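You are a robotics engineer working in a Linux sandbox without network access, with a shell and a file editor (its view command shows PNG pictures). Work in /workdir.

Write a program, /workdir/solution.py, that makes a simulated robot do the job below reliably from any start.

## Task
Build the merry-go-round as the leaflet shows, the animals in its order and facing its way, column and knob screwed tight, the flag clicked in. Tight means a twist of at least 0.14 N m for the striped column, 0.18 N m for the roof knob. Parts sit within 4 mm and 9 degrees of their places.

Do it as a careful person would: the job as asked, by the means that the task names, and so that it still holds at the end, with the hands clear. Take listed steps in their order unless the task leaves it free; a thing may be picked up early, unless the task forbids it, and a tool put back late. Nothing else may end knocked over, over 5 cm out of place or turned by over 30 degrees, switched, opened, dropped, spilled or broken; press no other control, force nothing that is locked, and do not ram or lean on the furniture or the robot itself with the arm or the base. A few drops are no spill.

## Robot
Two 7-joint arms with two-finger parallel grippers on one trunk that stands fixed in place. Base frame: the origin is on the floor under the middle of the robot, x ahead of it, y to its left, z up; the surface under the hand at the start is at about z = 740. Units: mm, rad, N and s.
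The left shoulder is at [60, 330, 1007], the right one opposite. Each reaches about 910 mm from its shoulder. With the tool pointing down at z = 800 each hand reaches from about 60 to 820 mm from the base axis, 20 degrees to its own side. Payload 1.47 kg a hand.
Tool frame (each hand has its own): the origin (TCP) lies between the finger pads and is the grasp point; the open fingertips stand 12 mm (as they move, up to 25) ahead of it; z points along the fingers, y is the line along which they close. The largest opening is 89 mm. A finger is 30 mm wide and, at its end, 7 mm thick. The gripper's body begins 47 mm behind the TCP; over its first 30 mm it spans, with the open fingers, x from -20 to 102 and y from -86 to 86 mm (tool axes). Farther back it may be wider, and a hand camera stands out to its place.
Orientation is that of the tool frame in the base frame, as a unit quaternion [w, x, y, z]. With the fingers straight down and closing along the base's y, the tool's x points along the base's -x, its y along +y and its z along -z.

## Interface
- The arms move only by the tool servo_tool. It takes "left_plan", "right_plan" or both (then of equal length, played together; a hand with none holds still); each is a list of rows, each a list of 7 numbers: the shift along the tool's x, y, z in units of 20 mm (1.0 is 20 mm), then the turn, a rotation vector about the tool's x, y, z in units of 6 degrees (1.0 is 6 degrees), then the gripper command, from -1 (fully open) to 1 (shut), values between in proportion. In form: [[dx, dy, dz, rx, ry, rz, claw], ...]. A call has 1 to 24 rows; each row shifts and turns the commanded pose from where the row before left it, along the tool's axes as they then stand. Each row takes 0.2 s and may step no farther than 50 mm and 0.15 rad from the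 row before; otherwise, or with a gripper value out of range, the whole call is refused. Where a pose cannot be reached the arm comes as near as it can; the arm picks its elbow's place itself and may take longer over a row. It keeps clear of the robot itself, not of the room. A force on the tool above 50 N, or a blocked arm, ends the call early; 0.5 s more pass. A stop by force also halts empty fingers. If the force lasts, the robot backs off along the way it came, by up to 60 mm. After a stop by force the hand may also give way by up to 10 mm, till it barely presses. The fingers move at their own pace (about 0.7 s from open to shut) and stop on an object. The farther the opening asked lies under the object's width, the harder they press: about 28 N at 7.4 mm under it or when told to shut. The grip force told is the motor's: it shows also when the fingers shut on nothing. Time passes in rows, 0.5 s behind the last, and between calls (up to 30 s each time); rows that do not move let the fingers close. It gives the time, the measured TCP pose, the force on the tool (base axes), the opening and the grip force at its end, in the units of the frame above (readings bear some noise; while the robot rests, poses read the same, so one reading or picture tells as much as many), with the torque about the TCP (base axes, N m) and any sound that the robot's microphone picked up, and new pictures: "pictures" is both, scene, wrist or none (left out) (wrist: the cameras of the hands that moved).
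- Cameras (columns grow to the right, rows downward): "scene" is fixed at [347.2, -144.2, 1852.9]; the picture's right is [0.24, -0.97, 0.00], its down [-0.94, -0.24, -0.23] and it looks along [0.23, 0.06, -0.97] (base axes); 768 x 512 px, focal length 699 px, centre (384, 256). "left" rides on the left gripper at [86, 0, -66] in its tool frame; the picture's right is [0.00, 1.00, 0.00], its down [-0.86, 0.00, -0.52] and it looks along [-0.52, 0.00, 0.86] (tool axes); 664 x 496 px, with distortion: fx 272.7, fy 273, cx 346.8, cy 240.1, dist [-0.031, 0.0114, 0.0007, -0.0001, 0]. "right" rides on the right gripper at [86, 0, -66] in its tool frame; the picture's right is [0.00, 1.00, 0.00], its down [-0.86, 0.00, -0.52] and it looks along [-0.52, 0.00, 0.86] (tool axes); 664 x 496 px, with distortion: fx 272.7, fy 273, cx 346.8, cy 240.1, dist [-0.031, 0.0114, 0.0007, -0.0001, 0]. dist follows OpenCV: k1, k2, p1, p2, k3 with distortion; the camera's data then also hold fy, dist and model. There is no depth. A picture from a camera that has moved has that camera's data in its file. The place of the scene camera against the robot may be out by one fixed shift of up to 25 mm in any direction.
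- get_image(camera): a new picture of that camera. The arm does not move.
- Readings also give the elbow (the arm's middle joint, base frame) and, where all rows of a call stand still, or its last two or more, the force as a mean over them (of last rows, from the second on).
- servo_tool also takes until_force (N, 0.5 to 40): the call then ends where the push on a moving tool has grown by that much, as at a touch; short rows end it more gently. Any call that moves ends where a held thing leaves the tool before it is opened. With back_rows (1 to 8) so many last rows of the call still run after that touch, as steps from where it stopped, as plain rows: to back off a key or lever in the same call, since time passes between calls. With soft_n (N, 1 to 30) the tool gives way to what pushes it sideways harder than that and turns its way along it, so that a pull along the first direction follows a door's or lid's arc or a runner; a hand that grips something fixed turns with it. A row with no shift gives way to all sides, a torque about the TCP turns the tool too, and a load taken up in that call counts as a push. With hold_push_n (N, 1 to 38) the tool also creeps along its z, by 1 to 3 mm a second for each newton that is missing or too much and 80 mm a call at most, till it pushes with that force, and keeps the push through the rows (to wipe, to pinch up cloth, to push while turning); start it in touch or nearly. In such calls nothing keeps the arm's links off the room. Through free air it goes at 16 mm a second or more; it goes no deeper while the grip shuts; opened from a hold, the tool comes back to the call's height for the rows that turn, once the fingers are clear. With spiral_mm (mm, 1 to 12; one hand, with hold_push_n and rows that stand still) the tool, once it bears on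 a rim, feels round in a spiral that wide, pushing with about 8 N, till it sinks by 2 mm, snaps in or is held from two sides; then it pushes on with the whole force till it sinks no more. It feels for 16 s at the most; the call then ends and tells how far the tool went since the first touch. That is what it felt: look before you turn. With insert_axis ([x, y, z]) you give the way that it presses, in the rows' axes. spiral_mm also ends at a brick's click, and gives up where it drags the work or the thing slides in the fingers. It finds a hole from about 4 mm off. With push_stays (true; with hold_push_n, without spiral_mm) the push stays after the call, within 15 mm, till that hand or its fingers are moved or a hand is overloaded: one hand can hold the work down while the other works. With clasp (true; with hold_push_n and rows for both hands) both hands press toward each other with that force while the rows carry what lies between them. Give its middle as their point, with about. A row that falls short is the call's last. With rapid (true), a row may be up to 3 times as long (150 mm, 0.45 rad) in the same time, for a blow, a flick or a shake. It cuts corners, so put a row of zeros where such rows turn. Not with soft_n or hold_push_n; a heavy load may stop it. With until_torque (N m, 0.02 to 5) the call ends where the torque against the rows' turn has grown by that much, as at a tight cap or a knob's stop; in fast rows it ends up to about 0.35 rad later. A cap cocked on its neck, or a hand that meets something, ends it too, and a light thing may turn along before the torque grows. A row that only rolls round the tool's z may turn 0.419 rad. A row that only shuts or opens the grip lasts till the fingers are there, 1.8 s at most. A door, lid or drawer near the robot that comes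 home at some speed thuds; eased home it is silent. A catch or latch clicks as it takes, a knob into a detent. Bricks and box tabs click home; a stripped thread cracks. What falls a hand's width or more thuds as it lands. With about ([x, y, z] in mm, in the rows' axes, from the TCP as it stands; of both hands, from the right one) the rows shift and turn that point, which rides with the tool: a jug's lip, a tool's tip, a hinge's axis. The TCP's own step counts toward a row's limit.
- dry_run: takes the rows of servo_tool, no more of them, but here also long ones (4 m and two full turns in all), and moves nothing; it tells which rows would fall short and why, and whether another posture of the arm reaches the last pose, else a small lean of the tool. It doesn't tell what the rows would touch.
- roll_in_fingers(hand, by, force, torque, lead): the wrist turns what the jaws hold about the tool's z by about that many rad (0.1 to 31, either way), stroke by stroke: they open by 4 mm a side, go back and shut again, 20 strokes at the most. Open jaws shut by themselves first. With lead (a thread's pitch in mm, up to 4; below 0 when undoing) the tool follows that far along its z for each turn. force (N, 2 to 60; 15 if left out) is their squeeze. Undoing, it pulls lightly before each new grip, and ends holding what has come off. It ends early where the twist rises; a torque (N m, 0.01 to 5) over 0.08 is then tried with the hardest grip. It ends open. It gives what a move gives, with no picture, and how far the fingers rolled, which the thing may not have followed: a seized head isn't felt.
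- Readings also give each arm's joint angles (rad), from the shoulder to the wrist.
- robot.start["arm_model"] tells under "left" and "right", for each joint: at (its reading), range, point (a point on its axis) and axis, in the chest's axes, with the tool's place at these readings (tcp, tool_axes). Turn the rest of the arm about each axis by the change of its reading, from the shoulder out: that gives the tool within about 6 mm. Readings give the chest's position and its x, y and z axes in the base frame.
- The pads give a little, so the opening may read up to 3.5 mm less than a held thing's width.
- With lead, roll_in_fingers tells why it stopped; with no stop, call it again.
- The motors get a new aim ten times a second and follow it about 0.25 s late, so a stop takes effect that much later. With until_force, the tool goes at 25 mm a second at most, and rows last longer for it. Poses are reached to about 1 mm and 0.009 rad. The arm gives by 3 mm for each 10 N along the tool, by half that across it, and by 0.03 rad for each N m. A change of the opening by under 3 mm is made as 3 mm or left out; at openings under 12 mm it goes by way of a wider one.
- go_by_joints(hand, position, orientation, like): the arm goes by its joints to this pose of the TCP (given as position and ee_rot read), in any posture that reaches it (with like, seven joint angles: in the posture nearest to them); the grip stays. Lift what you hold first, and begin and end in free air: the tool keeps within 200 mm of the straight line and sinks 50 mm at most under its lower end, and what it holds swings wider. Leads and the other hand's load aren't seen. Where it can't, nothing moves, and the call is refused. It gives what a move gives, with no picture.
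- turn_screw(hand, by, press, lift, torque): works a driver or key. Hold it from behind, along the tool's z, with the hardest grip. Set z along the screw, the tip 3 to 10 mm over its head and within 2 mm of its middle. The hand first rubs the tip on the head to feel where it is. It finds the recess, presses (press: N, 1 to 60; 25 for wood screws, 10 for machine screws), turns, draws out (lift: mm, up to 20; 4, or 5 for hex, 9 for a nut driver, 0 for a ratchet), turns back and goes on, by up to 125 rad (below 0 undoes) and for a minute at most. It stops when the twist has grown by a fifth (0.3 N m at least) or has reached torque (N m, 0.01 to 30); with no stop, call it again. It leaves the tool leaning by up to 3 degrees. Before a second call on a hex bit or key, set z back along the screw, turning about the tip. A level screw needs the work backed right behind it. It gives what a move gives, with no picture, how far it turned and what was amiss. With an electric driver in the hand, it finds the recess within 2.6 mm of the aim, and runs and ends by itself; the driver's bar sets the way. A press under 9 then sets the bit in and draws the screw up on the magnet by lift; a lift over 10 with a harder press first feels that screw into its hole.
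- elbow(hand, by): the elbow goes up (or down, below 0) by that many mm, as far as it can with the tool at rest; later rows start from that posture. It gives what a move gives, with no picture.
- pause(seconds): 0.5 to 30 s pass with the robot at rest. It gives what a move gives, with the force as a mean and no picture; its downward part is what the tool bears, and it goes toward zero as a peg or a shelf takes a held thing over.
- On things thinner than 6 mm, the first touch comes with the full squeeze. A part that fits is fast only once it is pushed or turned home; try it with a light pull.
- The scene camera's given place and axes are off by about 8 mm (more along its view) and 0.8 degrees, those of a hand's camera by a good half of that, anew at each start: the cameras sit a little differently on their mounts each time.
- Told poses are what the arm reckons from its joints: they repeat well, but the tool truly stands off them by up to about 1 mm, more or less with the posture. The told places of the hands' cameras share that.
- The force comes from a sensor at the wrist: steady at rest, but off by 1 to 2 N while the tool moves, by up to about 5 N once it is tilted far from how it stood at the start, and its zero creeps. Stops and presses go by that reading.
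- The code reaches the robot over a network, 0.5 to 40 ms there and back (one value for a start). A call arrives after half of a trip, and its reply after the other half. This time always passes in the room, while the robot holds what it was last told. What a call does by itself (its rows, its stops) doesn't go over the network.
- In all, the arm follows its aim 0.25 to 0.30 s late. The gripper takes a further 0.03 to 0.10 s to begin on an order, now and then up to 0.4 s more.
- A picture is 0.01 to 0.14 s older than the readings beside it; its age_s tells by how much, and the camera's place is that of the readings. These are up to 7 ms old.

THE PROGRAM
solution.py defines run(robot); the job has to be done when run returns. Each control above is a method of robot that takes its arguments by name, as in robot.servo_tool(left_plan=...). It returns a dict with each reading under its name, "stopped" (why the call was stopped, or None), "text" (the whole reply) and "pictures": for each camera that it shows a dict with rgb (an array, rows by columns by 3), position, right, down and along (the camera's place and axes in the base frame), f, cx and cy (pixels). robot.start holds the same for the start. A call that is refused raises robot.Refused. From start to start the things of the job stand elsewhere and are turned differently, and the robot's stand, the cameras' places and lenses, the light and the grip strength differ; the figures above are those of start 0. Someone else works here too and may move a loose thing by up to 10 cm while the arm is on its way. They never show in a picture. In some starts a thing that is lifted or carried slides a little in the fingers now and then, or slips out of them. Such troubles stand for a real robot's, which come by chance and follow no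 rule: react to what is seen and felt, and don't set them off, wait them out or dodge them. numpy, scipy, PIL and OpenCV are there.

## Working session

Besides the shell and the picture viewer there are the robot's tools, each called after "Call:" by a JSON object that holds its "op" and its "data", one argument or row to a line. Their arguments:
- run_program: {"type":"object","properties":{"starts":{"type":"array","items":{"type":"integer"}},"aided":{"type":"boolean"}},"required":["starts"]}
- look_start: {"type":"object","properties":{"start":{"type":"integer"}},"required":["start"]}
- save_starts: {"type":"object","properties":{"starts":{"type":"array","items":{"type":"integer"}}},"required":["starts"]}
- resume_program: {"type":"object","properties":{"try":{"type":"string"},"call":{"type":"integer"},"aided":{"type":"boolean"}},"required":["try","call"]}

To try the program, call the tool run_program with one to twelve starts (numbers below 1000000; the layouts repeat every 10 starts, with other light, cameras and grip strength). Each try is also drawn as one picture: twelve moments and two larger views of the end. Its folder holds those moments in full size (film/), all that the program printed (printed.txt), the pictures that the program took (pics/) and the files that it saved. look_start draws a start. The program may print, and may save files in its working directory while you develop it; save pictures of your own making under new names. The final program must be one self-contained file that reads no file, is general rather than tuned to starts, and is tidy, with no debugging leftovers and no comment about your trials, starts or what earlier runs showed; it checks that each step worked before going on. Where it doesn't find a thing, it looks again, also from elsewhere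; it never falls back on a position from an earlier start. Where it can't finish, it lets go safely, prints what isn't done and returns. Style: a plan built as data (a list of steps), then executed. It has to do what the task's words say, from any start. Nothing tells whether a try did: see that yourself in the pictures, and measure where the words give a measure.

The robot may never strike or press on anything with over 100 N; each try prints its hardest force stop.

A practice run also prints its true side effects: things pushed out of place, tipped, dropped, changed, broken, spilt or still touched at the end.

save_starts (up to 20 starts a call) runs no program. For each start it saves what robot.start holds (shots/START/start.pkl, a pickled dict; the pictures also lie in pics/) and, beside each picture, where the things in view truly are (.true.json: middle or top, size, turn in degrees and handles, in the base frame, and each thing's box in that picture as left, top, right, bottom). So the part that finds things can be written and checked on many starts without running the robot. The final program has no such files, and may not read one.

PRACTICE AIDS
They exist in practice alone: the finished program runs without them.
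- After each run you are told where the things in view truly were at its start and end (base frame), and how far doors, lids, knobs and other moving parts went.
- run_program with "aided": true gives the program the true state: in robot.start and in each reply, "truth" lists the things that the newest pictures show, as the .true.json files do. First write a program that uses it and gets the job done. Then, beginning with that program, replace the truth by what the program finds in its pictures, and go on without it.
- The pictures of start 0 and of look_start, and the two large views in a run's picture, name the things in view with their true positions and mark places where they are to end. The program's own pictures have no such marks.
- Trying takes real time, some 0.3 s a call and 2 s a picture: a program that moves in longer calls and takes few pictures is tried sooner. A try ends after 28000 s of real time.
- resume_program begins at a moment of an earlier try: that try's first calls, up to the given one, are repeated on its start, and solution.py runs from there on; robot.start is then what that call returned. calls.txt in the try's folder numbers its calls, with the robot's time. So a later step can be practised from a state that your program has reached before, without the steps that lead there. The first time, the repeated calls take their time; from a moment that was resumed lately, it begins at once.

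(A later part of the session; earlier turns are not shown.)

```bash
cd /workdir && cat dev/10_geometry.py dev/25_shapes.py dev/30_gripper.py dev/40_arm.py
```

```text
"""Builds the toy merry-go-round that the leaflet shows.

Every part is known by its shape and colour.  The hand cameras are calibrated on the parts themselves, each part is
measured again right before it is gripped and while it is held, and each step is checked before the next begins.
Lengths are in mm, poses are 4 x 4 matrices in the robot's base frame.
"""
import functools
import itertools
import math
from dataclasses import dataclass, field, replace

import cv2
import numpy as np
from scipy.spatial import cKDTree
from scipy.spatial.transform import Rotation

rad = math.radians
X, Y, Z = np.eye(3)
TABLE_Z = 740.0


# ---------------------------------------------------------------------------------------------------- poses

def unit(v):
    v = np.asarray(v, float)
    return v / np.maximum(np.linalg.norm(v, axis=-1, keepdims=True), 1e-12)


def norm(v):
    return float(np.linalg.norm(v))


def rot(vector):
    return cv2.Rodrigues(np.asarray(vector, float))[0]


def rotvec(matrix):
    return Rotation.from_matrix(matrix[:3, :3]).as_rotvec()


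def pose(position=(0, 0, 0), rotation=np.eye(3)):
    T = np.eye(4)
    T[:3, :3], T[:3, 3] = rotation, position
    return T


def inv(T):
    return pose(-T[:3, :3].T @ T[:3, 3], T[:3, :3].T)


def apply(T, points):
    return np.asarray(points, float) @ T[:3, :3].T + T[:3, 3]


def shifted(T, offset):
    return pose(T[:3, 3] + offset, T[:3, :3])


def turned(T, vector, point):
    """T after a turn by the rotation vector about the point."""
    R = rot(vector)
    return pose(point - R @ point, R) @ T


def backed(T, distance):
    """T drawn back along its own z."""
    return shifted(T, -distance * T[:3, 2])


def apart(A, B):
    """The distance and the angle between two poses."""
    return norm(B[:3, 3] - A[:3, 3]), norm(rotvec(inv(A) @ B))


def blend(A, B, share):
    return pose(A[:3, 3] + share * (B[:3, 3] - A[:3, 3]), A[:3, :3] @ rot(share * rotvec(inv(A) @ B)))


def heading(v):
    return math.atan2(v[1], v[0])


def level(angle):
    return np.array([math.cos(angle), math.sin(angle), 0.0])


def wrap(angle, period=2 * math.pi):
    return (angle + period / 2) % period - period / 2


def turn_between(a, b):
    """The rotation vector of the shortest turn that brings the direction a to b."""
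    axis = np.cross(a, b)
    return (unit(axis) if norm(axis) > 1e-9 else X) * math.atan2(norm(axis), np.dot(a, b))


OUTLINES = {  # side views of the animals: x forward from the square hole, z up from the feet
    'pony': [(-24.7, 0), (-16.4, 0), (-14.2, 15), (13.7, 15), (16.7, 0), (24.8, 0), (24.8, 5), (23.2, 19.6),
             (25.2, 25.6), (24.2, 32.6), (27.2, 43.8), (34.3, 42.2), (36.7, 44.4), (37.1, 47.2), (28.9, 57.6),
             (25.6, 60.2), (21.8, 60.8), (20.4, 65), (18.3, 65), (17.7, 56.5), (10.1, 39), (-14.6, 39), (-23.5, 36),
             (-34.4, 32), (-36.4, 29), (-36, 15.6), (-33.8, 13.4), (-31.1, 15), (-29.7, 24), (-27.9, 25.8),
             (-26.3, 24.4), (-24.5, 17)],
    'elephant': [(-25.2, 0), (-12, 0), (-11.8, 15.8), (12.8, 15.8), (13, 0), (24.2, 0), (24.4, 26.2), (29.4, 30.3),
                 (37, 43.5), (36.2, 58.4), (34, 60.6), (31.4, 59.4), (30.4, 49.5), (28.4, 48.7), (24.4, 51), (20.6, 51),
                 (16.6, 49.7), (11.6, 46.9), (-11.4, 46.9), (-17.6, 46.1), (-22.6, 43.3), (-27, 37.3), (-28.4, 30.5),
                 (-27.6, 25.4), (-25.8, 22.2)],
    'rabbit': [(-27.3, 0), (-15.8, 0), (-12.3, 14.8), (14.7, 14.8), (17.6, 0), (25.8, 0), (25.6, 4.4), (22.4, 20.4),
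               (22.2, 29.4), (29.9, 31.2), (32.7, 33.6), (33.1, 37.4), (30.9, 42), (25, 46.4), (20, 48.2), (17.2, 58.8),
               (13.5, 65.4), (10, 64.4), (10.3, 55.4), (13.1, 46), (9.9, 37.8), (4, 38.4), (-12.9, 42.6), (-20.8, 40.4),
               (-26.3, 36.4), (-31.5, 35.8), (-34, 32.4), (-34, 29), (-31.5, 26.4), (-27.7, 25.6), (-26.5, 20.4)],
    'lion': [(-25.3, 0), (-15.4, 0), (-13.2, 15.6), (13.7, 15.6), (15.9, 0), (25.6, 0), (25, 9.5), (23, 24.3),
             (25.2, 30.8), (32.3, 29.3), (33.7, 32.8), (36.9, 34.8), (37.2, 40.7), (32.3, 45.1), (32.9, 51.6),
             (24.4, 50.6), (22.8, 55.6), (20.8, 56.2), (18.2, 49.9), (11.5, 49.3), (11.5, 42.9), (6.2, 40.9), (6, 37.2),
             (-17.6, 37.2), (-22.7, 36.2), (-27.3, 41.1), (-26.7, 49.5), (-29.7, 52.4), (-33.6, 51.4), (-34.4, 46.1),
             (-33.2, 40.2), (-25.9, 31.6), (-26.5, 25.3), (-24.9, 19.4)],
}

HOLE_RADIUS = 66.0          # of the ring of square holes in the platform
POLE_FOOT = 2.5             # how high over the platform's underside a pole stands
POLE_PITCH = 55.0           # of the poles in their holder
LEAN = rad(29)              # of the leaflet
POLE = (bar([(0, 0), (5, 0), (5, 112.1), (3.5, 113.6), (0, 113.6)])
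        + lathe([(0, 34.2), (7.5, 34.2), (8.8, 37), (8.8, 41), (0, 41)], 24))


def ring_shape(outer, bore):
    return Shape(lathe([(bore, 0), (outer, 0), (outer, 7.3), (bore, 7.3), (bore, 0)]))


def hole(slot):
    """The frame of one of the platform's holes in the platform's own; its x points outward."""
    return pose(level(slot * math.pi / 2) * HOLE_RADIUS, rot(Z * slot * math.pi / 2))


@functools.cache
def platform_shape(taken=()):
    """The platform, with poles in the holes that are taken."""
    corners = [(x * 5.3, y * 5.3, 16) for x, y in ((1, -1), (1, 1), (-1, 1), (-1, -1))]
    rims = [edge for slot in range(4) if slot not in taken for edge in square_rim(apply(hole(slot), corners))]
    poles = [apply(shifted(hole(slot), Z * POLE_FOOT), face) for slot in taken for face in POLE]
    return Shape(lathe([(9.5, 0), (92, 0), (92, 16), (21, 16), (21, 32.1), (9.5, 32.1), (9.5, 0)], 64) + poles, rims)


def animal_shape(outline):
    x, z = np.array([p for p in outline if -15.5 < p[0] < 12.5 and 30 < p[1] < 47.1][::-1]).T
    corners = [(a * 5.25, b * 5.25, np.interp(a * 5.25, x, z)) for a, b in ((1, -1), (1, 1), (-1, 1), (-1, -1))]
    return Shape(slab(outline, 19.7), square_rim(corners))


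def leaflet_shape(width=420, height=297):
    top = (height * math.sin(LEAN), height * math.cos(LEAN))
    shape = Shape(slab([(0, 0), (3, 0), (top[0] + 3, top[1]), top], width))
    shape.cloud = np.array([(share * top[0] + back * (1 - share), y, share * top[1]) for back in (0, 60, 120)
                            for y in np.linspace(-width / 2, width / 2, 45) for share in np.linspace(0, 1, 32)])
    return shape


SHAPES = {
    'base': Shape(lathe([(0, 0), (99.8, 0), (99.8, 19.4), (89.6, 31.5), (0, 31.5)], 64)
                  + lathe([(9, 31.5), (9, 71.3), (6.5, 74.3), (4, 74.3), (4, 85), (3, 86), (0, 86)], 24)),
    'bearing ring': ring_shape(24.1, 9.5),
    'platform': platform_shape(),
    'column': Shape(lathe([(0, 0), (16.1, 0), (16.1, 89.6), (3.7, 89.6), (3.7, 151.6), (2.7, 152.6), (0, 152.6)], 32)),
    'pole': Shape(POLE),
    'roof': Shape(lathe([(4.4, 0), (96, 0), (96, 9.2), (17.9, 30.5), (17.9, 45), (4.4, 45), (4.4, 0)], 60)),
    'crown ring': ring_shape(21, 4.5),
    'knob': Shape(lathe([(0, 0), (14.7, 0), (14.7, 19.7), (10.8, 24.8), (3.1, 24.8), (3.1, 18), (0, 18)], 36)),
    'flag': Shape(lathe([(0, 0), (3, 0), (3, 11.3), (8, 11.3), (8, 26.3), (2.5, 26.3), (2.5, 61), (0, 61)], 24)
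                  + slab([(2.5, 41.5), (32.5, 50.25), (2.5, 59)], 1.5)),
    'holder': Shape(slab([(-135, 0), (135, 0), (135, 22), (-135, 22)], 50)),
    'leaflet': leaflet_shape(),
    **{name: animal_shape(outline) for name, outline in OUTLINES.items()},
}


# ---------------------------------------------------------------------------------------------------- the gripper

FULL_GAP = 88.9


def fingertip(gap):
    """How far the fingertips stand ahead of the TCP: they swing on links of 55 mm."""
    return math.sqrt(55.0 ** 2 - (gap / 2 - 8.9) ** 2) - 30.2


def hand_boxes(gap):
    """Boxes (lowest and highest corner, tool frame) round the hand; the first two are the finger pads."""
    y, tip = gap / 2, fingertip(gap)
    finger = [(15.5, y, y + 7, tip - 40, tip), (9, y + 4, y + 13, tip - 40, tip - 5),
              (14, y, y + 17, tip - 58, tip - 37), (12, y + 10, y + 34, tip - 68, tip - 46),
              (8, 20, 52 + 0.39 * gap, -100, tip - 56), (14, min(y + 3, 14), y + 10, -70, tip - 56)]
    boxes = [((-x, min(s * y0, s * y1), z0), (x, max(s * y0, s * y1), z1))
             for x, y0, y1, z0, z1 in finger for s in (1, -1)]
    return np.array(boxes + [((-21, -47, -80), (28, 47, -47)), ((-34, -54, -160), (38, 54, -74)),
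                             ((-58, -22, -130), (-30, 22, -84)), ((68, -16, -96), (104, 16, -54)),
                             ((30, -8, -160), (100, 8, -84)), ((-48, -48, -300), (48, 48, -150))], float)


def lowest(T, gap):
    """The height of the lowest corner of each of the hand's boxes."""
    boxes = hand_boxes(gap)
    return T[2, 3] + np.minimum(boxes[:, 0] * T[2, :3], boxes[:, 1] * T[2, :3]).sum(1)


def box_corners(box):
    return np.array(list(itertools.product(*box.T)))


def box_distances(boxes, points):
    """Distance of each point from each box, below 0 inside."""
    outside = np.abs(points[:, None] - boxes.mean(1)) - (boxes[:, 1] - boxes[:, 0]) / 2
    return np.linalg.norm(np.maximum(outside, 0), axis=2) + np.minimum(outside.max(2), 0)


# ---------------------------------------------------------------------------------------------------- the arms

class Trouble(Exception):
    """A step did not work out; it may be tried again."""


class Dropped(Trouble):
    """A part has left the fingers."""

    def __init__(self, part):
        super().__init__(f'the {part.name} slipped out of the fingers')
        self.part = part


def hand_rotation(facing, tilt=0.0, toward=0.0):
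    """The hand pointing down with its camera on the side `facing`, then tilted to point along the heading `toward`."""
    return rot(np.cross(level(toward), Z) * tilt) @ np.c_[level(facing), np.cross(level(facing), Z), -Z]


class Kinematics:
    """One arm's geometry, used to tell which poses it takes with ease and to sweep it from one to the next."""

    LOW = np.array([-2.9, -1.7, -1.5, 0.68, -2.2, -1.5, -2.85])
    HIGH = np.array([2.9, 1.7, 1.5, 2.9, 2.2, 2.7, 2.85])

    def __init__(self, start, side):
        model, chest = start['arm_model'][side], pose(start['chest position'], np.transpose(start['chest axes']))
        self.at = np.array(model['at'])
        self.points, self.axes = apply(chest, model['point']), unit(np.array(model['axis']) @ chest[:3, :3].T)
        self.tool = chest @ pose(model['tcp'], Rotation.from_matrix(np.transpose(model['tool_axes'])).as_matrix())
        self.shoulder = self.points[0]

    def forward(self, q):
        """Tool poses, and the joints' places and axes, for rows of joint angles."""
        T, points, axes = np.tile(np.eye(4), (len(q), 1, 1)), [], []
        for k in range(7):
            axes.append(T[:, :3, :3] @ self.axes[k])
            points.append(T[:, :3, :3] @ self.points[k] + T[:, :3, 3])
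            T[:, :3, :3] = T[:, :3, :3] @ Rotation.from_rotvec(np.outer(q[:, k] - self.at[k], self.axes[k])).as_matrix()
            T[:, :3, 3] = points[-1] - T[:, :3, :3] @ self.points[k]
        return T @ self.tool, np.stack(points, 1), np.stack(axes, 1)

    def solve(self, poses):
        """Joint angles with the elbow up for each pose, and the strain they mean (inf where it is out of reach)."""
        poses = np.array(poses)
        wrist = poses[:, :3, 3] - 247 * poses[:, :3, 2] - self.shoulder
        q = np.tile([0, 0.2, 0, 1.4, 0, 0.8, 0], (len(poses), 1))
        q[:, 0] = np.arctan2(wrist[:, 1], wrist[:, 0]) * np.sign(self.axes[0, 2])
        pull = 1e-4 * np.array([0, 0, 3, 0, 1, 0, 0])
        for damping in np.geomspace(0.1, 2e-4, 22):
            T, points, axes = self.forward(q)
            turn = Rotation.from_matrix(poses[:, :3, :3] @ T[:, :3, :3].transpose(0, 2, 1)).as_rotvec()
            error = np.c_[(poses[:, :3, 3] - T[:, :3, 3]) / 200, turn]
            J = np.concatenate([np.cross(axes, T[:, None, :3, 3] - points) / 200, axes], 2)
            step = np.linalg.solve(J @ J.transpose(0, 2, 1) + np.diag(pull + damping),
                                   J @ error[..., None] - (pull * q)[..., None])[..., 0]
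            q += step / np.maximum(1, np.abs(step).max(1, keepdims=True) / 0.6)
            q[:, :6], q[:, 6] = np.clip(q[:, :6], self.LOW[:6], self.HIGH[:6]), wrap(q[:, 6])
        strain = ((q[:, 6] / 2.6) ** 4 + (q[:, 4] / 1.6) ** 4 + q[:, 2] ** 2 + ((q[:, 3] - 1.8) / 1.1) ** 6
                  + (np.maximum(-q[:, 5] - 0.9, 0) / 0.6) ** 2)
        reached = (np.linalg.norm(error, axis=1) < 0.004) & (np.abs(q[:, 6]) < self.HIGH[6])
        return q, np.where(reached, strain, np.inf)

    def sweep(self, A, B, qa, qb):
        """Poses from A to B along which the joints turn evenly."""
        shares = np.linspace(0, 1, 3 + int(np.abs(qb - qa).max() / 0.11))
        poses = self.forward(qa + np.outer(shares, qb - qa))[0]
        first, last = inv(poses[0]) @ A, inv(poses[-1]) @ B
        return [T @ blend(first, last, share) for T, share in zip(poses[1:], shares[1:])]


def line(A, B, step=40.0):
    """Poses in a straight line from A (left out) to B."""
    count = max(1, math.ceil(norm(B[:3, 3] - A[:3, 3]) / step), math.ceil(norm(rotvec(inv(A) @ B)) / 0.14))
    return [blend(A, B, (k + 1) / count) for k in range(count)]


class Arm:
    """One arm with its hand: the latest readings, and the calls that move it."""

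    def __init__(self, robot, side):
        self.robot, self.side, self.reply = robot, side, robot.start
        self.outward = 1 if side == 'left' else -1
        self.joints = Kinematics(robot.start, side)
        self.home = pose((380, 400 * self.outward, 1100), hand_rotation(-self.outward, rad(55), -self.outward))
        self.aim = self.tool                # the commanded pose, from which rows count
        self.opening = self.gap             # the commanded gap
        self.mount = np.eye(4)              # how the camera sits off its told place
        self.gain = None                    # the camera's colour balance
        self.load = self.grip = None        # the part in the hand, how it was taken ...
        self.hold = self.taken_from = None  # ... its pose in the tool frame, and the one it had on the table

    def read(self, name):
        return np.array(self.reply[f'{self.side}_{name}'], float)

    @property
    def tool(self):
        return pose(self.read('position'), Rotation.from_quat(np.roll(self.read('ee_rot'), -1)).as_matrix())

    @property
    def gap(self):
        return float(self.read('finger_gap'))

    def rows(self, poses):
        claw = float(np.clip(1 - 2 * self.opening / FULL_GAP, -1, 1))
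        steps = [inv(A) @ B for A, B in zip([self.aim] + poses, poses)]
        return [[*(step[:3, 3] / 20).tolist(), *(rotvec(step) / rad(6)).tolist(), claw] for step in steps]

    def can_follow(self, poses):
        poses = poses[::-math.ceil(len(poses) / 24)][::-1]
        try:
            return 'fall short' not in self.robot.dry_run(**{f'{self.side}_plan': self.rows(poses)})['text']
        except self.robot.Refused:
            return False

    def servo(self, poses, **options):
        self.reply = self.robot.servo_tool(**{f'{self.side}_plan': self.rows(poses)}, **options)
        arrived = not self.reply['stopped'] and apart(self.tool, poses[-1])[0] < 8
        self.aim = poses[-1] if arrived and 'hold_push_n' not in options else self.tool
        if self.load:
            self.load.pose = self.tool @ self.hold
            if self.gap < self.grip.width - 4.5:
                part, self.load = self.load, None
                raise Dropped(part)
        return arrived

    def follow(self, poses, **options):
        """Goes through the poses; tells whether it got to the last."""
        poses = [T for A, B in zip([self.aim] + poses, poses) for T in line(A, B, 48)]
        return all(self.servo(poses[k:k + 24], **options) for k in range(0, len(poses), 24))

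    def go(self, poses, **options):
        """Goes through poses in free air."""
        if not self.follow(poses + poses[-1:], **options):
            raise Trouble(f'the {self.side} hand was stopped on its way')

    def correct(self, goal):
        """Makes up for what the tool is off a pose that it has just been sent to."""
        self.servo([goal @ inv(self.tool) @ self.aim] * 2)

    def shift(self, offset, step=40.0, **options):
        return self.follow(line(self.aim, shifted(self.aim, offset), step), **options)

    def set_gap(self, gap):
        self.opening = gap
        self.servo([self.aim])

    def do(self, control, **arguments):
        """One of the robot's own routines for this hand."""
        try:
            self.reply = getattr(self.robot, control)(hand=self.side, **arguments)
        except self.robot.Refused as refusal:
            raise Trouble(f'the {self.side} arm cannot do that: {refusal}') from None
        self.aim, self.opening = self.tool, self.opening if self.load else self.gap
        return self.reply['text']

    def swing(self, goal):
        """Goes by the joints, into the easiest posture for the goal."""
        self.do('go_by_joints', position=goal[:3, 3].tolist(), like=self.joints.solve([goal])[0][0].tolist(),
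                orientation=np.roll(Rotation.from_matrix(goal[:3, :3]).as_quat(), 1).tolist())

    def look(self):
        return View(self, self.robot.get_image(camera=self.side)['pictures'][self.side])
```

```bash
cd /workdir && cat dev/45_parts.py dev/65_space.py dev/70_table.py dev/75_choose.py
```

```text
# ---------------------------------------------------------------------------------------------------- parts

ROUND, SQUARE, ONE_WAY = 0.0, math.pi / 2, 2 * math.pi


@dataclass(eq=False)
class Grip:
    """A way to take a part, in the part's own frame."""
    name: tuple
    tool: np.ndarray            # the hand's pose once the fingers have shut
    pick: np.ndarray            # its pose before: shutting may swivel the part square to the pads
    point: np.ndarray           # the middle between the pads
    width: float
    opening: float
    spare: float                # how much higher the part may be taken
    cost: float
    final: bool                 # good for fitting the part, not only for moving it

    def over_table(self, T):
        """This grip on a part at the pose T, raised till the fingers clear the table; None if too little is left."""
        short = max(0.0, TABLE_Z + 1.4 - min(lowest(T @ self.tool, self.width).min(), lowest(T @ self.pick, self.width).min(),
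                                             lowest(T @ self.pick, self.opening).min()))
        lift = T[2, :3] * short
        return None if short > self.spare else replace(self, tool=shifted(self.tool, lift), pick=shifted(self.pick, lift),
                                                       cost=self.cost + short / max(self.spare, 1))


def grips(point, width, bite, turns, tilts, best=0, spare=0, skews=((0, 0),), corner=False, final=range(-180, 180)):
    """Grips across a point that lies `bite` behind the fingertips, or at their lower corner; angles are in degrees.

    The camera's side is turned about the part's z by each of the turns, and the hand is tilted that way by each of the
    tilts.  Skews (yaw, roll) are what the hand may be out of square by as it shuts.
    """
    found, point = [], np.array(point, float)
    for turn, tilt, (yaw, roll) in itertools.product(turns, tilts, skews):
        R = hand_rotation(rad(turn), rad(tilt), rad(turn))
        aside, lean = (-11 * np.sign(tilt), rad(abs(tilt))) if corner else (0, 0)
        tool = pose(point - R @ (aside, 0, fingertip(width) - (bite - 4.5 * math.sin(lean)) / math.cos(lean)), R)
        pick = turned(tool, Z * rad(yaw) + level(rad(turn)) * rad(roll), point)
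        skew = abs(yaw) + abs(roll)
        found.append(Grip((width, turn, tilt, yaw, roll), tool, pick, point, width, width + 14 + 0.6 * skew, spare,
                          min(((tilt - best) / 25) ** 2, 3) + skew / 15, tilt in final))
    return found


@dataclass
class Kind:
    colours: tuple              # the first one marks it out
    period: float               # the turn about its z after which it looks the same
    rests: list                 # its own directions that point up as it is laid out ...
    falls: list = ()            # ... and those that may after a fall
    grips: list = ()
    lift: float = 0.0           # how high it stands over the table as it is laid out
    core: float = 0.0           # the radius of its shaft, which is not of its colours


ALL_ROUND, FOUR_SIDES = range(0, 360, 20), range(0, 360, 90)


def animal_kind(colour):
    skews = list(itertools.product((0, 22, -22), (0, 14, -14)))
    return Kind((colour,), ONE_WAY, [Z], [Y, -Y], grips((0, 0, 30), 20, 7, (0, 180), (-25, 0, 18, 36), 36, 3, skews))


def upright_grips(height, width, bite, tilts=(0, 12, 24, -14), **options):
    return grips((0, 0, height), width, bite, ALL_ROUND, tilts, spare=1, corner=True, **options)


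KINDS = {
    'base': Kind(('blue',), ROUND, [Z], core=9.5),
    'bearing ring': Kind(('white',), ROUND, [Z], [], upright_grips(5, 48, 3.2)),
    'platform': Kind(('yellow',), SQUARE, [Z], [], upright_grips(26, 42, 7.5)),
    'column': Kind(('teal', 'white', 'green'), ROUND, [X], [Z],
                   grips((0, 0, 60), 32, 8, range(0, 360, 10), (60, 75, 90, 105, 120, -60, -90, -120), 84, 5), core=4.2),
    'pole': Kind(('yellow',), SQUARE, [Z], [unit((1, 0, 0.05))],
                 grips((0, 0, 99), 10, 12, FOUR_SIDES, (-25, -12, 0, 12, 25, 40, 55, 70, 90), -5), lift=8),
    'pony': animal_kind('white'),
    'elephant': animal_kind('blue'),
    'rabbit': animal_kind('pink'),
    'lion': animal_kind('orange'),
    'roof': Kind(('red', 'white'), ROUND, [Z], [], upright_grips(41, 36, 7)),
    'crown ring': Kind(('green',), ROUND, [Z], [], upright_grips(5, 42, 3.2)),
    'knob': Kind(('yellow',), ROUND, [Z], [X, -Z], upright_grips(12, 29, 8, (0, 15, 30, -15), final=(0,))),
    'flag': Kind(('purple',), ONE_WAY, [unit((-0.21, 1, 0)), unit((-0.21, -1, 0))], [],
                 grips((0, 0, 27), 16, 5, (66, 78, 90, 270, 282, 294), (78, 90, 102, -78, -90, -102), 90, 3), core=3.2),
    'holder': Kind(('wood',), math.pi, [Z]),
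    'leaflet': Kind(('white',), ONE_WAY, [Z]),
}


class Part:
    """A thing on the table: what it is, and where it was last seen."""

    def __init__(self, name, shape=None):
        self.name, self.shape, self.kind = name, shape or SHAPES[name], KINDS[name]
        self.plain = np.hypot(*self.shape.points[:, :2].T) < self.kind.core
        coloured = self.shape.points[~self.plain]
        self.heart, self.extents = (coloured.min(0) + coloured.max(0)) / 2, np.sort(np.ptp(coloured, axis=0))
        self.pose = None
        self.fallen = False     # it may lie in another way than it was laid out
        self.built = False      # it is in its place in the toy
        self.slot = None        # for a pole or an animal, the platform's hole that it took; they count anticlockwise

    @property
    def middle(self):
        return apply(self.pose, self.heart)

    def resting(self, up):
        """A pose in which it rests on the table with its own direction `up` pointing up."""
        R = rot(turn_between(up, Z))
        return pose((0, 0, TABLE_Z - (self.shape.corners @ R[2]).min() + (self.kind.lift if up[2] > 0.99 else 0)), R)

    def moved(self, T, point, yaw=0.0):
        """The pose T, turned about the vertical and slid along the table till the part's middle is over the point."""
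        heart = apply(T, self.heart)
        return shifted(turned(T, Z * yaw, heart), np.r_[point[:2] - heart[:2], 0])

    def yaws(self, T):
        """The turns about the vertical by which it would look different from what it does at the pose T."""
        period = self.kind.period if abs(T[2, 2]) > 0.98 else ONE_WAY
        count = {ROUND: 1, SQUARE: 13}.get(period, 24)
        return wrap(np.arange(count) * period / count, period or 1)


# ---------------------------------------------------------------------------------------------------- keeping clear

AMPLE = 30.0                # more room than this makes no difference
TIGHT = 4.5                 # less room than this will not do; the fingertips, best known, count 4 mm more than they have
ALLOWANCE = np.where(np.arange(len(hand_boxes(0))) < 4, 4.0, 0.0)


def crowding(room):
    """The cost of having only so much room."""
    return math.inf if room < TIGHT else 8 / room - 8 / AMPLE


class Space:
    """The things that a hand, its arm and its load have to keep clear of."""

    def __init__(self, clouds):
        self.points = np.vstack(clouds)
        self.tree = cKDTree(self.points)

    def hand_room(self, T, gap):
        if (lowest(T, gap) + ALLOWANCE).min() < TABLE_Z + TIGHT + 0.5:
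            return 0.0
        boxes, points = hand_boxes(gap), apply(inv(T), self.points)
        points = points[((points > boxes[:, 0].min(0) - AMPLE) & (points < boxes[:, 1].max(0) + AMPLE)).all(1)]
        return min(AMPLE, (box_distances(boxes, points) + ALLOWANCE).min(initial=AMPLE))

    def part_room(self, part, T):
        return min(AMPLE, self.tree.query(apply(T, part.shape.cloud), distance_upper_bound=AMPLE)[0].min())

    def arm_room(self, arm, q):
        """For the forearm and the wrist, taken as a chain of balls."""
        elbow, wrist, flange = arm.joints.forward(np.array(q))[1][:, [3, 5, 6]].transpose(1, 0, 2)
        balls = np.vstack([wrist + share * (end - wrist) for end in (elbow, flange) for share in (0, 0.25, 0.5, 0.75)])
        return min(AMPLE, self.tree.query(balls, distance_upper_bound=100)[0].min() - 60, balls[:, 2].min() - TABLE_Z - 60)

    def room(self, arm, poses, q=None):
        """The least room that the arm, as it is now and with what it holds, has at these poses."""
        rooms = [self.arm_room(arm, arm.joints.solve(poses)[0] if q is None else q)]
        for T in poses:
            rooms += [self.hand_room(T, gap) for gap in {round(arm.gap), round(arm.gap if arm.load else arm.opening)}]
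            if arm.load:
                rooms += [self.part_room(arm.load, T @ arm.hold) + 4, underside(arm, T) - TABLE_Z + 4]
        return min(rooms)


def underside(arm, T):
    """The height of the lowest point of the hand and its load."""
    load = apply(T @ arm.hold, arm.load.shape.corners)[:, 2].min() if arm.load else math.inf
    return min(lowest(T, arm.gap).min(), load)


def routes(arm, goal, space):
    """Ways to the goal with room to spare: straight if it is near, else up, across and down."""
    start, now = arm.aim, arm.read('joint angles')
    needs = [min(15, space.room(arm, [T]) - 1.5) for T in (start, goal)]
    distance, angle = apart(start, goal)
    if distance < 200 and angle < 0.5 and space.room(arm, line(start, goal, 12)) > min(needs):
        yield line(start, goal)

    def above(T, floor, need):
        for pull in (0, 60, -60, 130, -130):
            inward = level(heading(arm.joints.shoulder - T[:3, 3]))
            via = shifted(T, Z * max(0, floor - underside(arm, T)) + pull * inward)
            (q,), (strain,) = arm.joints.solve([via])
            if strain < 6 and space.room(arm, line(T, via, 15)) > need:
                return via, q
        return None

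    for floor in (885, 950, 1010, 1070):
        ends = above(start, floor, needs[0]), above(goal, floor, needs[1])
        if None in ends:
            continue
        (A, qa), (B, qb) = ends
        qa[6] = now[6] + wrap(qa[6] - now[6])
        across = arm.joints.sweep(A, B, qa, qb)
        if (space.room(arm, across, np.linspace(qa, qb, len(across))) > min(20, space.room(arm, [A, B]) - 1.5)
                and min(underside(arm, T) for T in across) > 865):
            yield line(start, A) + [A] + across + [B] + line(B, goal)


# ---------------------------------------------------------------------------------------------------- the table

NUDGE = 150.0               # how far from where it was a part is looked for first


class Table:
    """What is known of the things on the table, kept up to date from pictures."""

    def __init__(self, names):
        self.parts = [Part(name) for name in names]

    def __getitem__(self, name):
        return next(part for part in self.parts if part.name == name)

    def all(self, name, built):
        return [part for part in self.parts if part.name == name and part.built == built]

    @property
    def toy(self):
        return [part for part in self.parts if part.built]

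    @property
    def riders(self):
        """The parts that turn with the platform."""
        return [part for part in self.toy if part.name == 'platform' or part.slot is not None]

    @property
    def missing(self):
        return [part for part in self.parts if part.pose is None]

    def clouds(self, *without):
        return [apply(part.pose, part.shape.cloud) for part in self.parts if part.pose is not None and part not in without]

    def carry(self, parts, change):
        for part in parts:
            part.pose = change @ part.pose

    def spin(self, angle):
        self.carry(self.riders, turned(np.eye(4), Z * angle, self['platform'].pose[:3, 3]))

    def discover(self, views):
        """Looks in the pictures for the parts whose places are not known."""
        for name in dict.fromkeys(part.name for part in self.missing if part.name not in ('leaflet', 'holder')):
            wanted = [part for part in self.missing if part.name == name]
            first = wanted[0]
            stances = [first.resting(up) for up in (*first.kind.rests, *(first.kind.falls if first.fallen else ()))]
            for part, T in zip(wanted, find(views, first, stances, self.parts, len(wanted))):
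                part.pose = T
        poles, holder = self.all('pole', built=False), self['holder']
        if holder.pose is None and all(pole.pose is not None for pole in poles):
            holder.pose = find_holder(views, holder, poles, self.parts)[0]
            for pole in poles:
                pole.pose = pose(pole.pose[:3, 3], holder.pose[:3, :3])

    def relocate(self, view, part):
        """Measures a loose part anew, at its old place or near it; tells whether the picture shows it."""
        best = settle([view], part, part.pose, self.parts, 3, True)
        if best[1] < (SEEN if part.name == 'pole' else 0.78):
            rivals = [locate([view], part, part.pose, self.parts, 9, True)]
            rivals += [search([view], part, T, self.parts, present=True) for T in find([view], part, [part.pose], self.parts, 3, True)]
            best = max([best] + [(T, score - 0.05) for T, score in rivals if apart(T, part.pose)[0] < NUDGE],
                       key=lambda result: result[1])
        part.pose = best[0] if best[1] > SEEN - 0.04 else part.pose
        return best[1] > SEEN - 0.04

    def review(self, view, *but):
        """Follows up the loose parts that are no longer where the picture should show them."""
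        for part in self.parts:
            if part.pose is None or part.built or part in but or part.name in ('leaflet', 'holder'):
                continue
            plain_sight = view.scale(part.middle) > 0.55 and Edges(view, part, part.pose, self.parts).share > 0.8
            if plain_sight and search([view], part, part.pose, self.parts, 4, present=True)[1] < SEEN - 0.1:
                self.relocate(view, part)

    def track_toy(self, view, ignore=0.0):
        """Measures where the toy stands and how its platform is turned; shifts of less than `ignore` are left out."""
        broad = [part for part in self.toy if part.name in ('base', 'platform', 'roof')]
        anchor = broad[-1] if broad[-1].name != 'roof' or view.eye[2, 3] > broad[-1].pose[2, 3] + 40 else broad[-2]
        poles = self.all('pole', built=True) * (anchor.name == 'platform')
        model = Part('platform', platform_shape(tuple(pole.slot for pole in poles))) if poles else anchor
        others = [part for part in self.parts if part is not anchor and part not in poles]
        T, score = settle([view], model, anchor.pose, others, 4, True)
        if score < 0.7:
            rivals = [locate([view], model, anchor.pose, others, 10, True)]
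            rivals += [search([view], model, T, others, present=True) for T in
                       find([view], model, [anchor.pose], [part for part in others if not part.built], 1, True)]
            T, score = max([(T, score + 0.03)] + rivals, key=lambda result: result[1])
        if score > SEEN and apart(anchor.pose, T)[0] > ignore:
            self.move_toy(anchor, T)
            if 0 < len(poles) < 4:
                self.move_toy(anchor, refine([view], anchor, on_table(anchor.pose), self.parts, (2, 1.5)))
        return score > SEEN

    def move_toy(self, anchor, T):
        self.carry(self.toy, pose(np.r_[T[:2, 3] - anchor.pose[:2, 3], 0]))
        if anchor.name == 'platform':
            self.spin(wrap(heading(T[:, 0]) - heading(anchor.pose[:, 0]), SQUARE))

    def track_upright(self, view, part):
        """Measures how a pole leans, or else the toy's place by this part; tells how well the picture bears that out."""
        lean, play = (0.025, 0.3) if part.name == 'pole' else (0.002, 1.5)
        guess = Guess(part.pose, part.pose @ pose(Z * 8), (play, play, 0.4, lean, lean, 0.015))
        T = refine([view], part, guess, self.parts, (5, 3.5, 2.5, 1.5))
        score = search([view], part, T, self.parts, present=True)[1]
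        if score > SEEN and part.name == 'pole':
            part.pose = T
        elif score > SEEN and part.slot is None and Edges(view, part, T, self.parts).share > 0.6:
            self.carry(self.toy, pose(np.r_[(apply(T, part.heart) - part.middle)[:2], 0]))
        return score

    def track_load(self, view):
        """Measures how the part sits in the hand; tells how far it has slid."""
        arm, part = view.arm, view.arm.load
        frame, believed = view.tool @ pose(apply(arm.hold, arm.grip.point)), view.tool @ arm.hold
        axes = view.tool[:3, [0, 2]].T
        tries = [search([view], part, turned(believed, view.tool[:3, 1] * rad(angle), frame[:3, 3]), (), 8, axes, True)
                 for angle in range(-20, 21, 4)]
        start = max(tries, key=lambda result: result[1])[0]
        near, far = (refine([view], part, Guess(T, frame, (loose, 0.3, loose, 0.004, 0.02 * loose, 0.01)), ())
                     for T, loose in ((believed, 0.5), (start, 4)))
        part.pose = far if advantage(view, part, far, near) > (0.45 if part.name == 'pole' else 0.15) else near
        arm.hold = inv(view.tool) @ part.pose
        return apart(believed, part.pose)


# ---------------------------------------------------------------------------------------------------- choosing a grip

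HOVER = 85.0                # how far back from its grip the hand stops to look
RELEASE = 8.0               # by how much the fingers open to let go
CLEAR = 24.0                # how high over its entry a part is lined up


@dataclass
class Site:
    """Where a part is to be put: its pose in the frame of the part that takes it, or on the table if there is none."""
    host: Part
    seat: np.ndarray
    travel: float = 0.0
    slot: int = None
    spin: int = 0               # the quarter turns of the platform that bring the right hole or pole here

    @property
    def pose(self):
        return self.seat if self.host is None else self.host.pose @ self.seat


@dataclass
class Choice:
    cost: float = math.inf
    arm: Arm = None
    part: Part = None
    grip: Grip = None
    site: Site = None


class Ways:
    """Short straight moves of an open hand, each from a first to a last pose, and what they cost an arm."""

    def __init__(self, arm, space, moves):
        self.arm, self.space, self.moves = arm, space, moves
        q, strain = arm.joints.solve([T for first, last, _ in moves for T in (first, last)] or [arm.home])
        self.q, self.costs = q[1::2], {}
        self.strains = np.maximum(strain[:-1:2], strain[1::2]) + np.where(np.abs(q[:-1:2] - q[1::2])[:, 6] > 2, np.inf, 0)

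    def cost(self, k):
        if k not in self.costs:
            first, last, gap = self.moves[k]
            poses = [last, backed(last, 20), backed(last, 45), *(blend(last, first, share) for share in (0.3, 0.6, 1))]
            room = self.space.arm_room(self.arm, self.q[k:k + 1])
            for T in poses:
                room = min(room, self.space.hand_room(T, gap)) if room >= TIGHT else room
            self.costs[k] = self.strains[k] + crowding(room)
        return self.costs[k]


def grips_on(parts, final):
    """The pairs of a part and a grip that the table leaves room for."""
    takes = [(part, grip.over_table(part.pose)) for part in parts for grip in part.kind.grips if grip.final or not final]
    return [(part, grip) for part, grip in takes if grip]


def choose(arms, space, takes, sites, failures):
    """The arm, the part, the grip and the site that go together with the least strain and the most room."""
    best = Choice()
    for arm in arms:
        picks = Ways(arm, space, [(backed(part.pose @ grip.pick, HOVER), part.pose @ grip.pick, grip.opening)
                                  for part, grip in takes])
        usable = list(dict.fromkeys(grip for k, (_, grip) in enumerate(takes) if picks.strains[k] < math.inf))
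        places = Ways(arm, space, [(shifted(site.pose @ grip.tool, Z * (site.travel + CLEAR)), site.pose @ grip.tool,
                                    grip.width + RELEASE) for grip in usable for site in sites])
        options = []
        for k, (part, grip) in enumerate(takes):
            if picks.strains[k] < math.inf:
                extra = grip.cost + 3 * failures.count((arm, grip.name)) + max(0, -arm.outward * part.middle[1] - 60) / 100
                first = usable.index(grip) * len(sites)
                options += [(extra + 2 * abs(site.spin) ** 0.5, k, first + n, site) for n, site in enumerate(sites)]
        for extra, k, n, site in sorted(options, key=lambda o: o[0] + picks.strains[o[1]] + places.strains[o[2]]):
            if extra + picks.strains[k] + places.strains[n] >= best.cost - 0.1:
                break
            if extra + picks.cost(k) < best.cost and extra + picks.cost(k) + places.cost(n) < best.cost:
                best = Choice(extra + picks.cost(k) + places.cost(n), arm, *takes[k], site)
    return best
```

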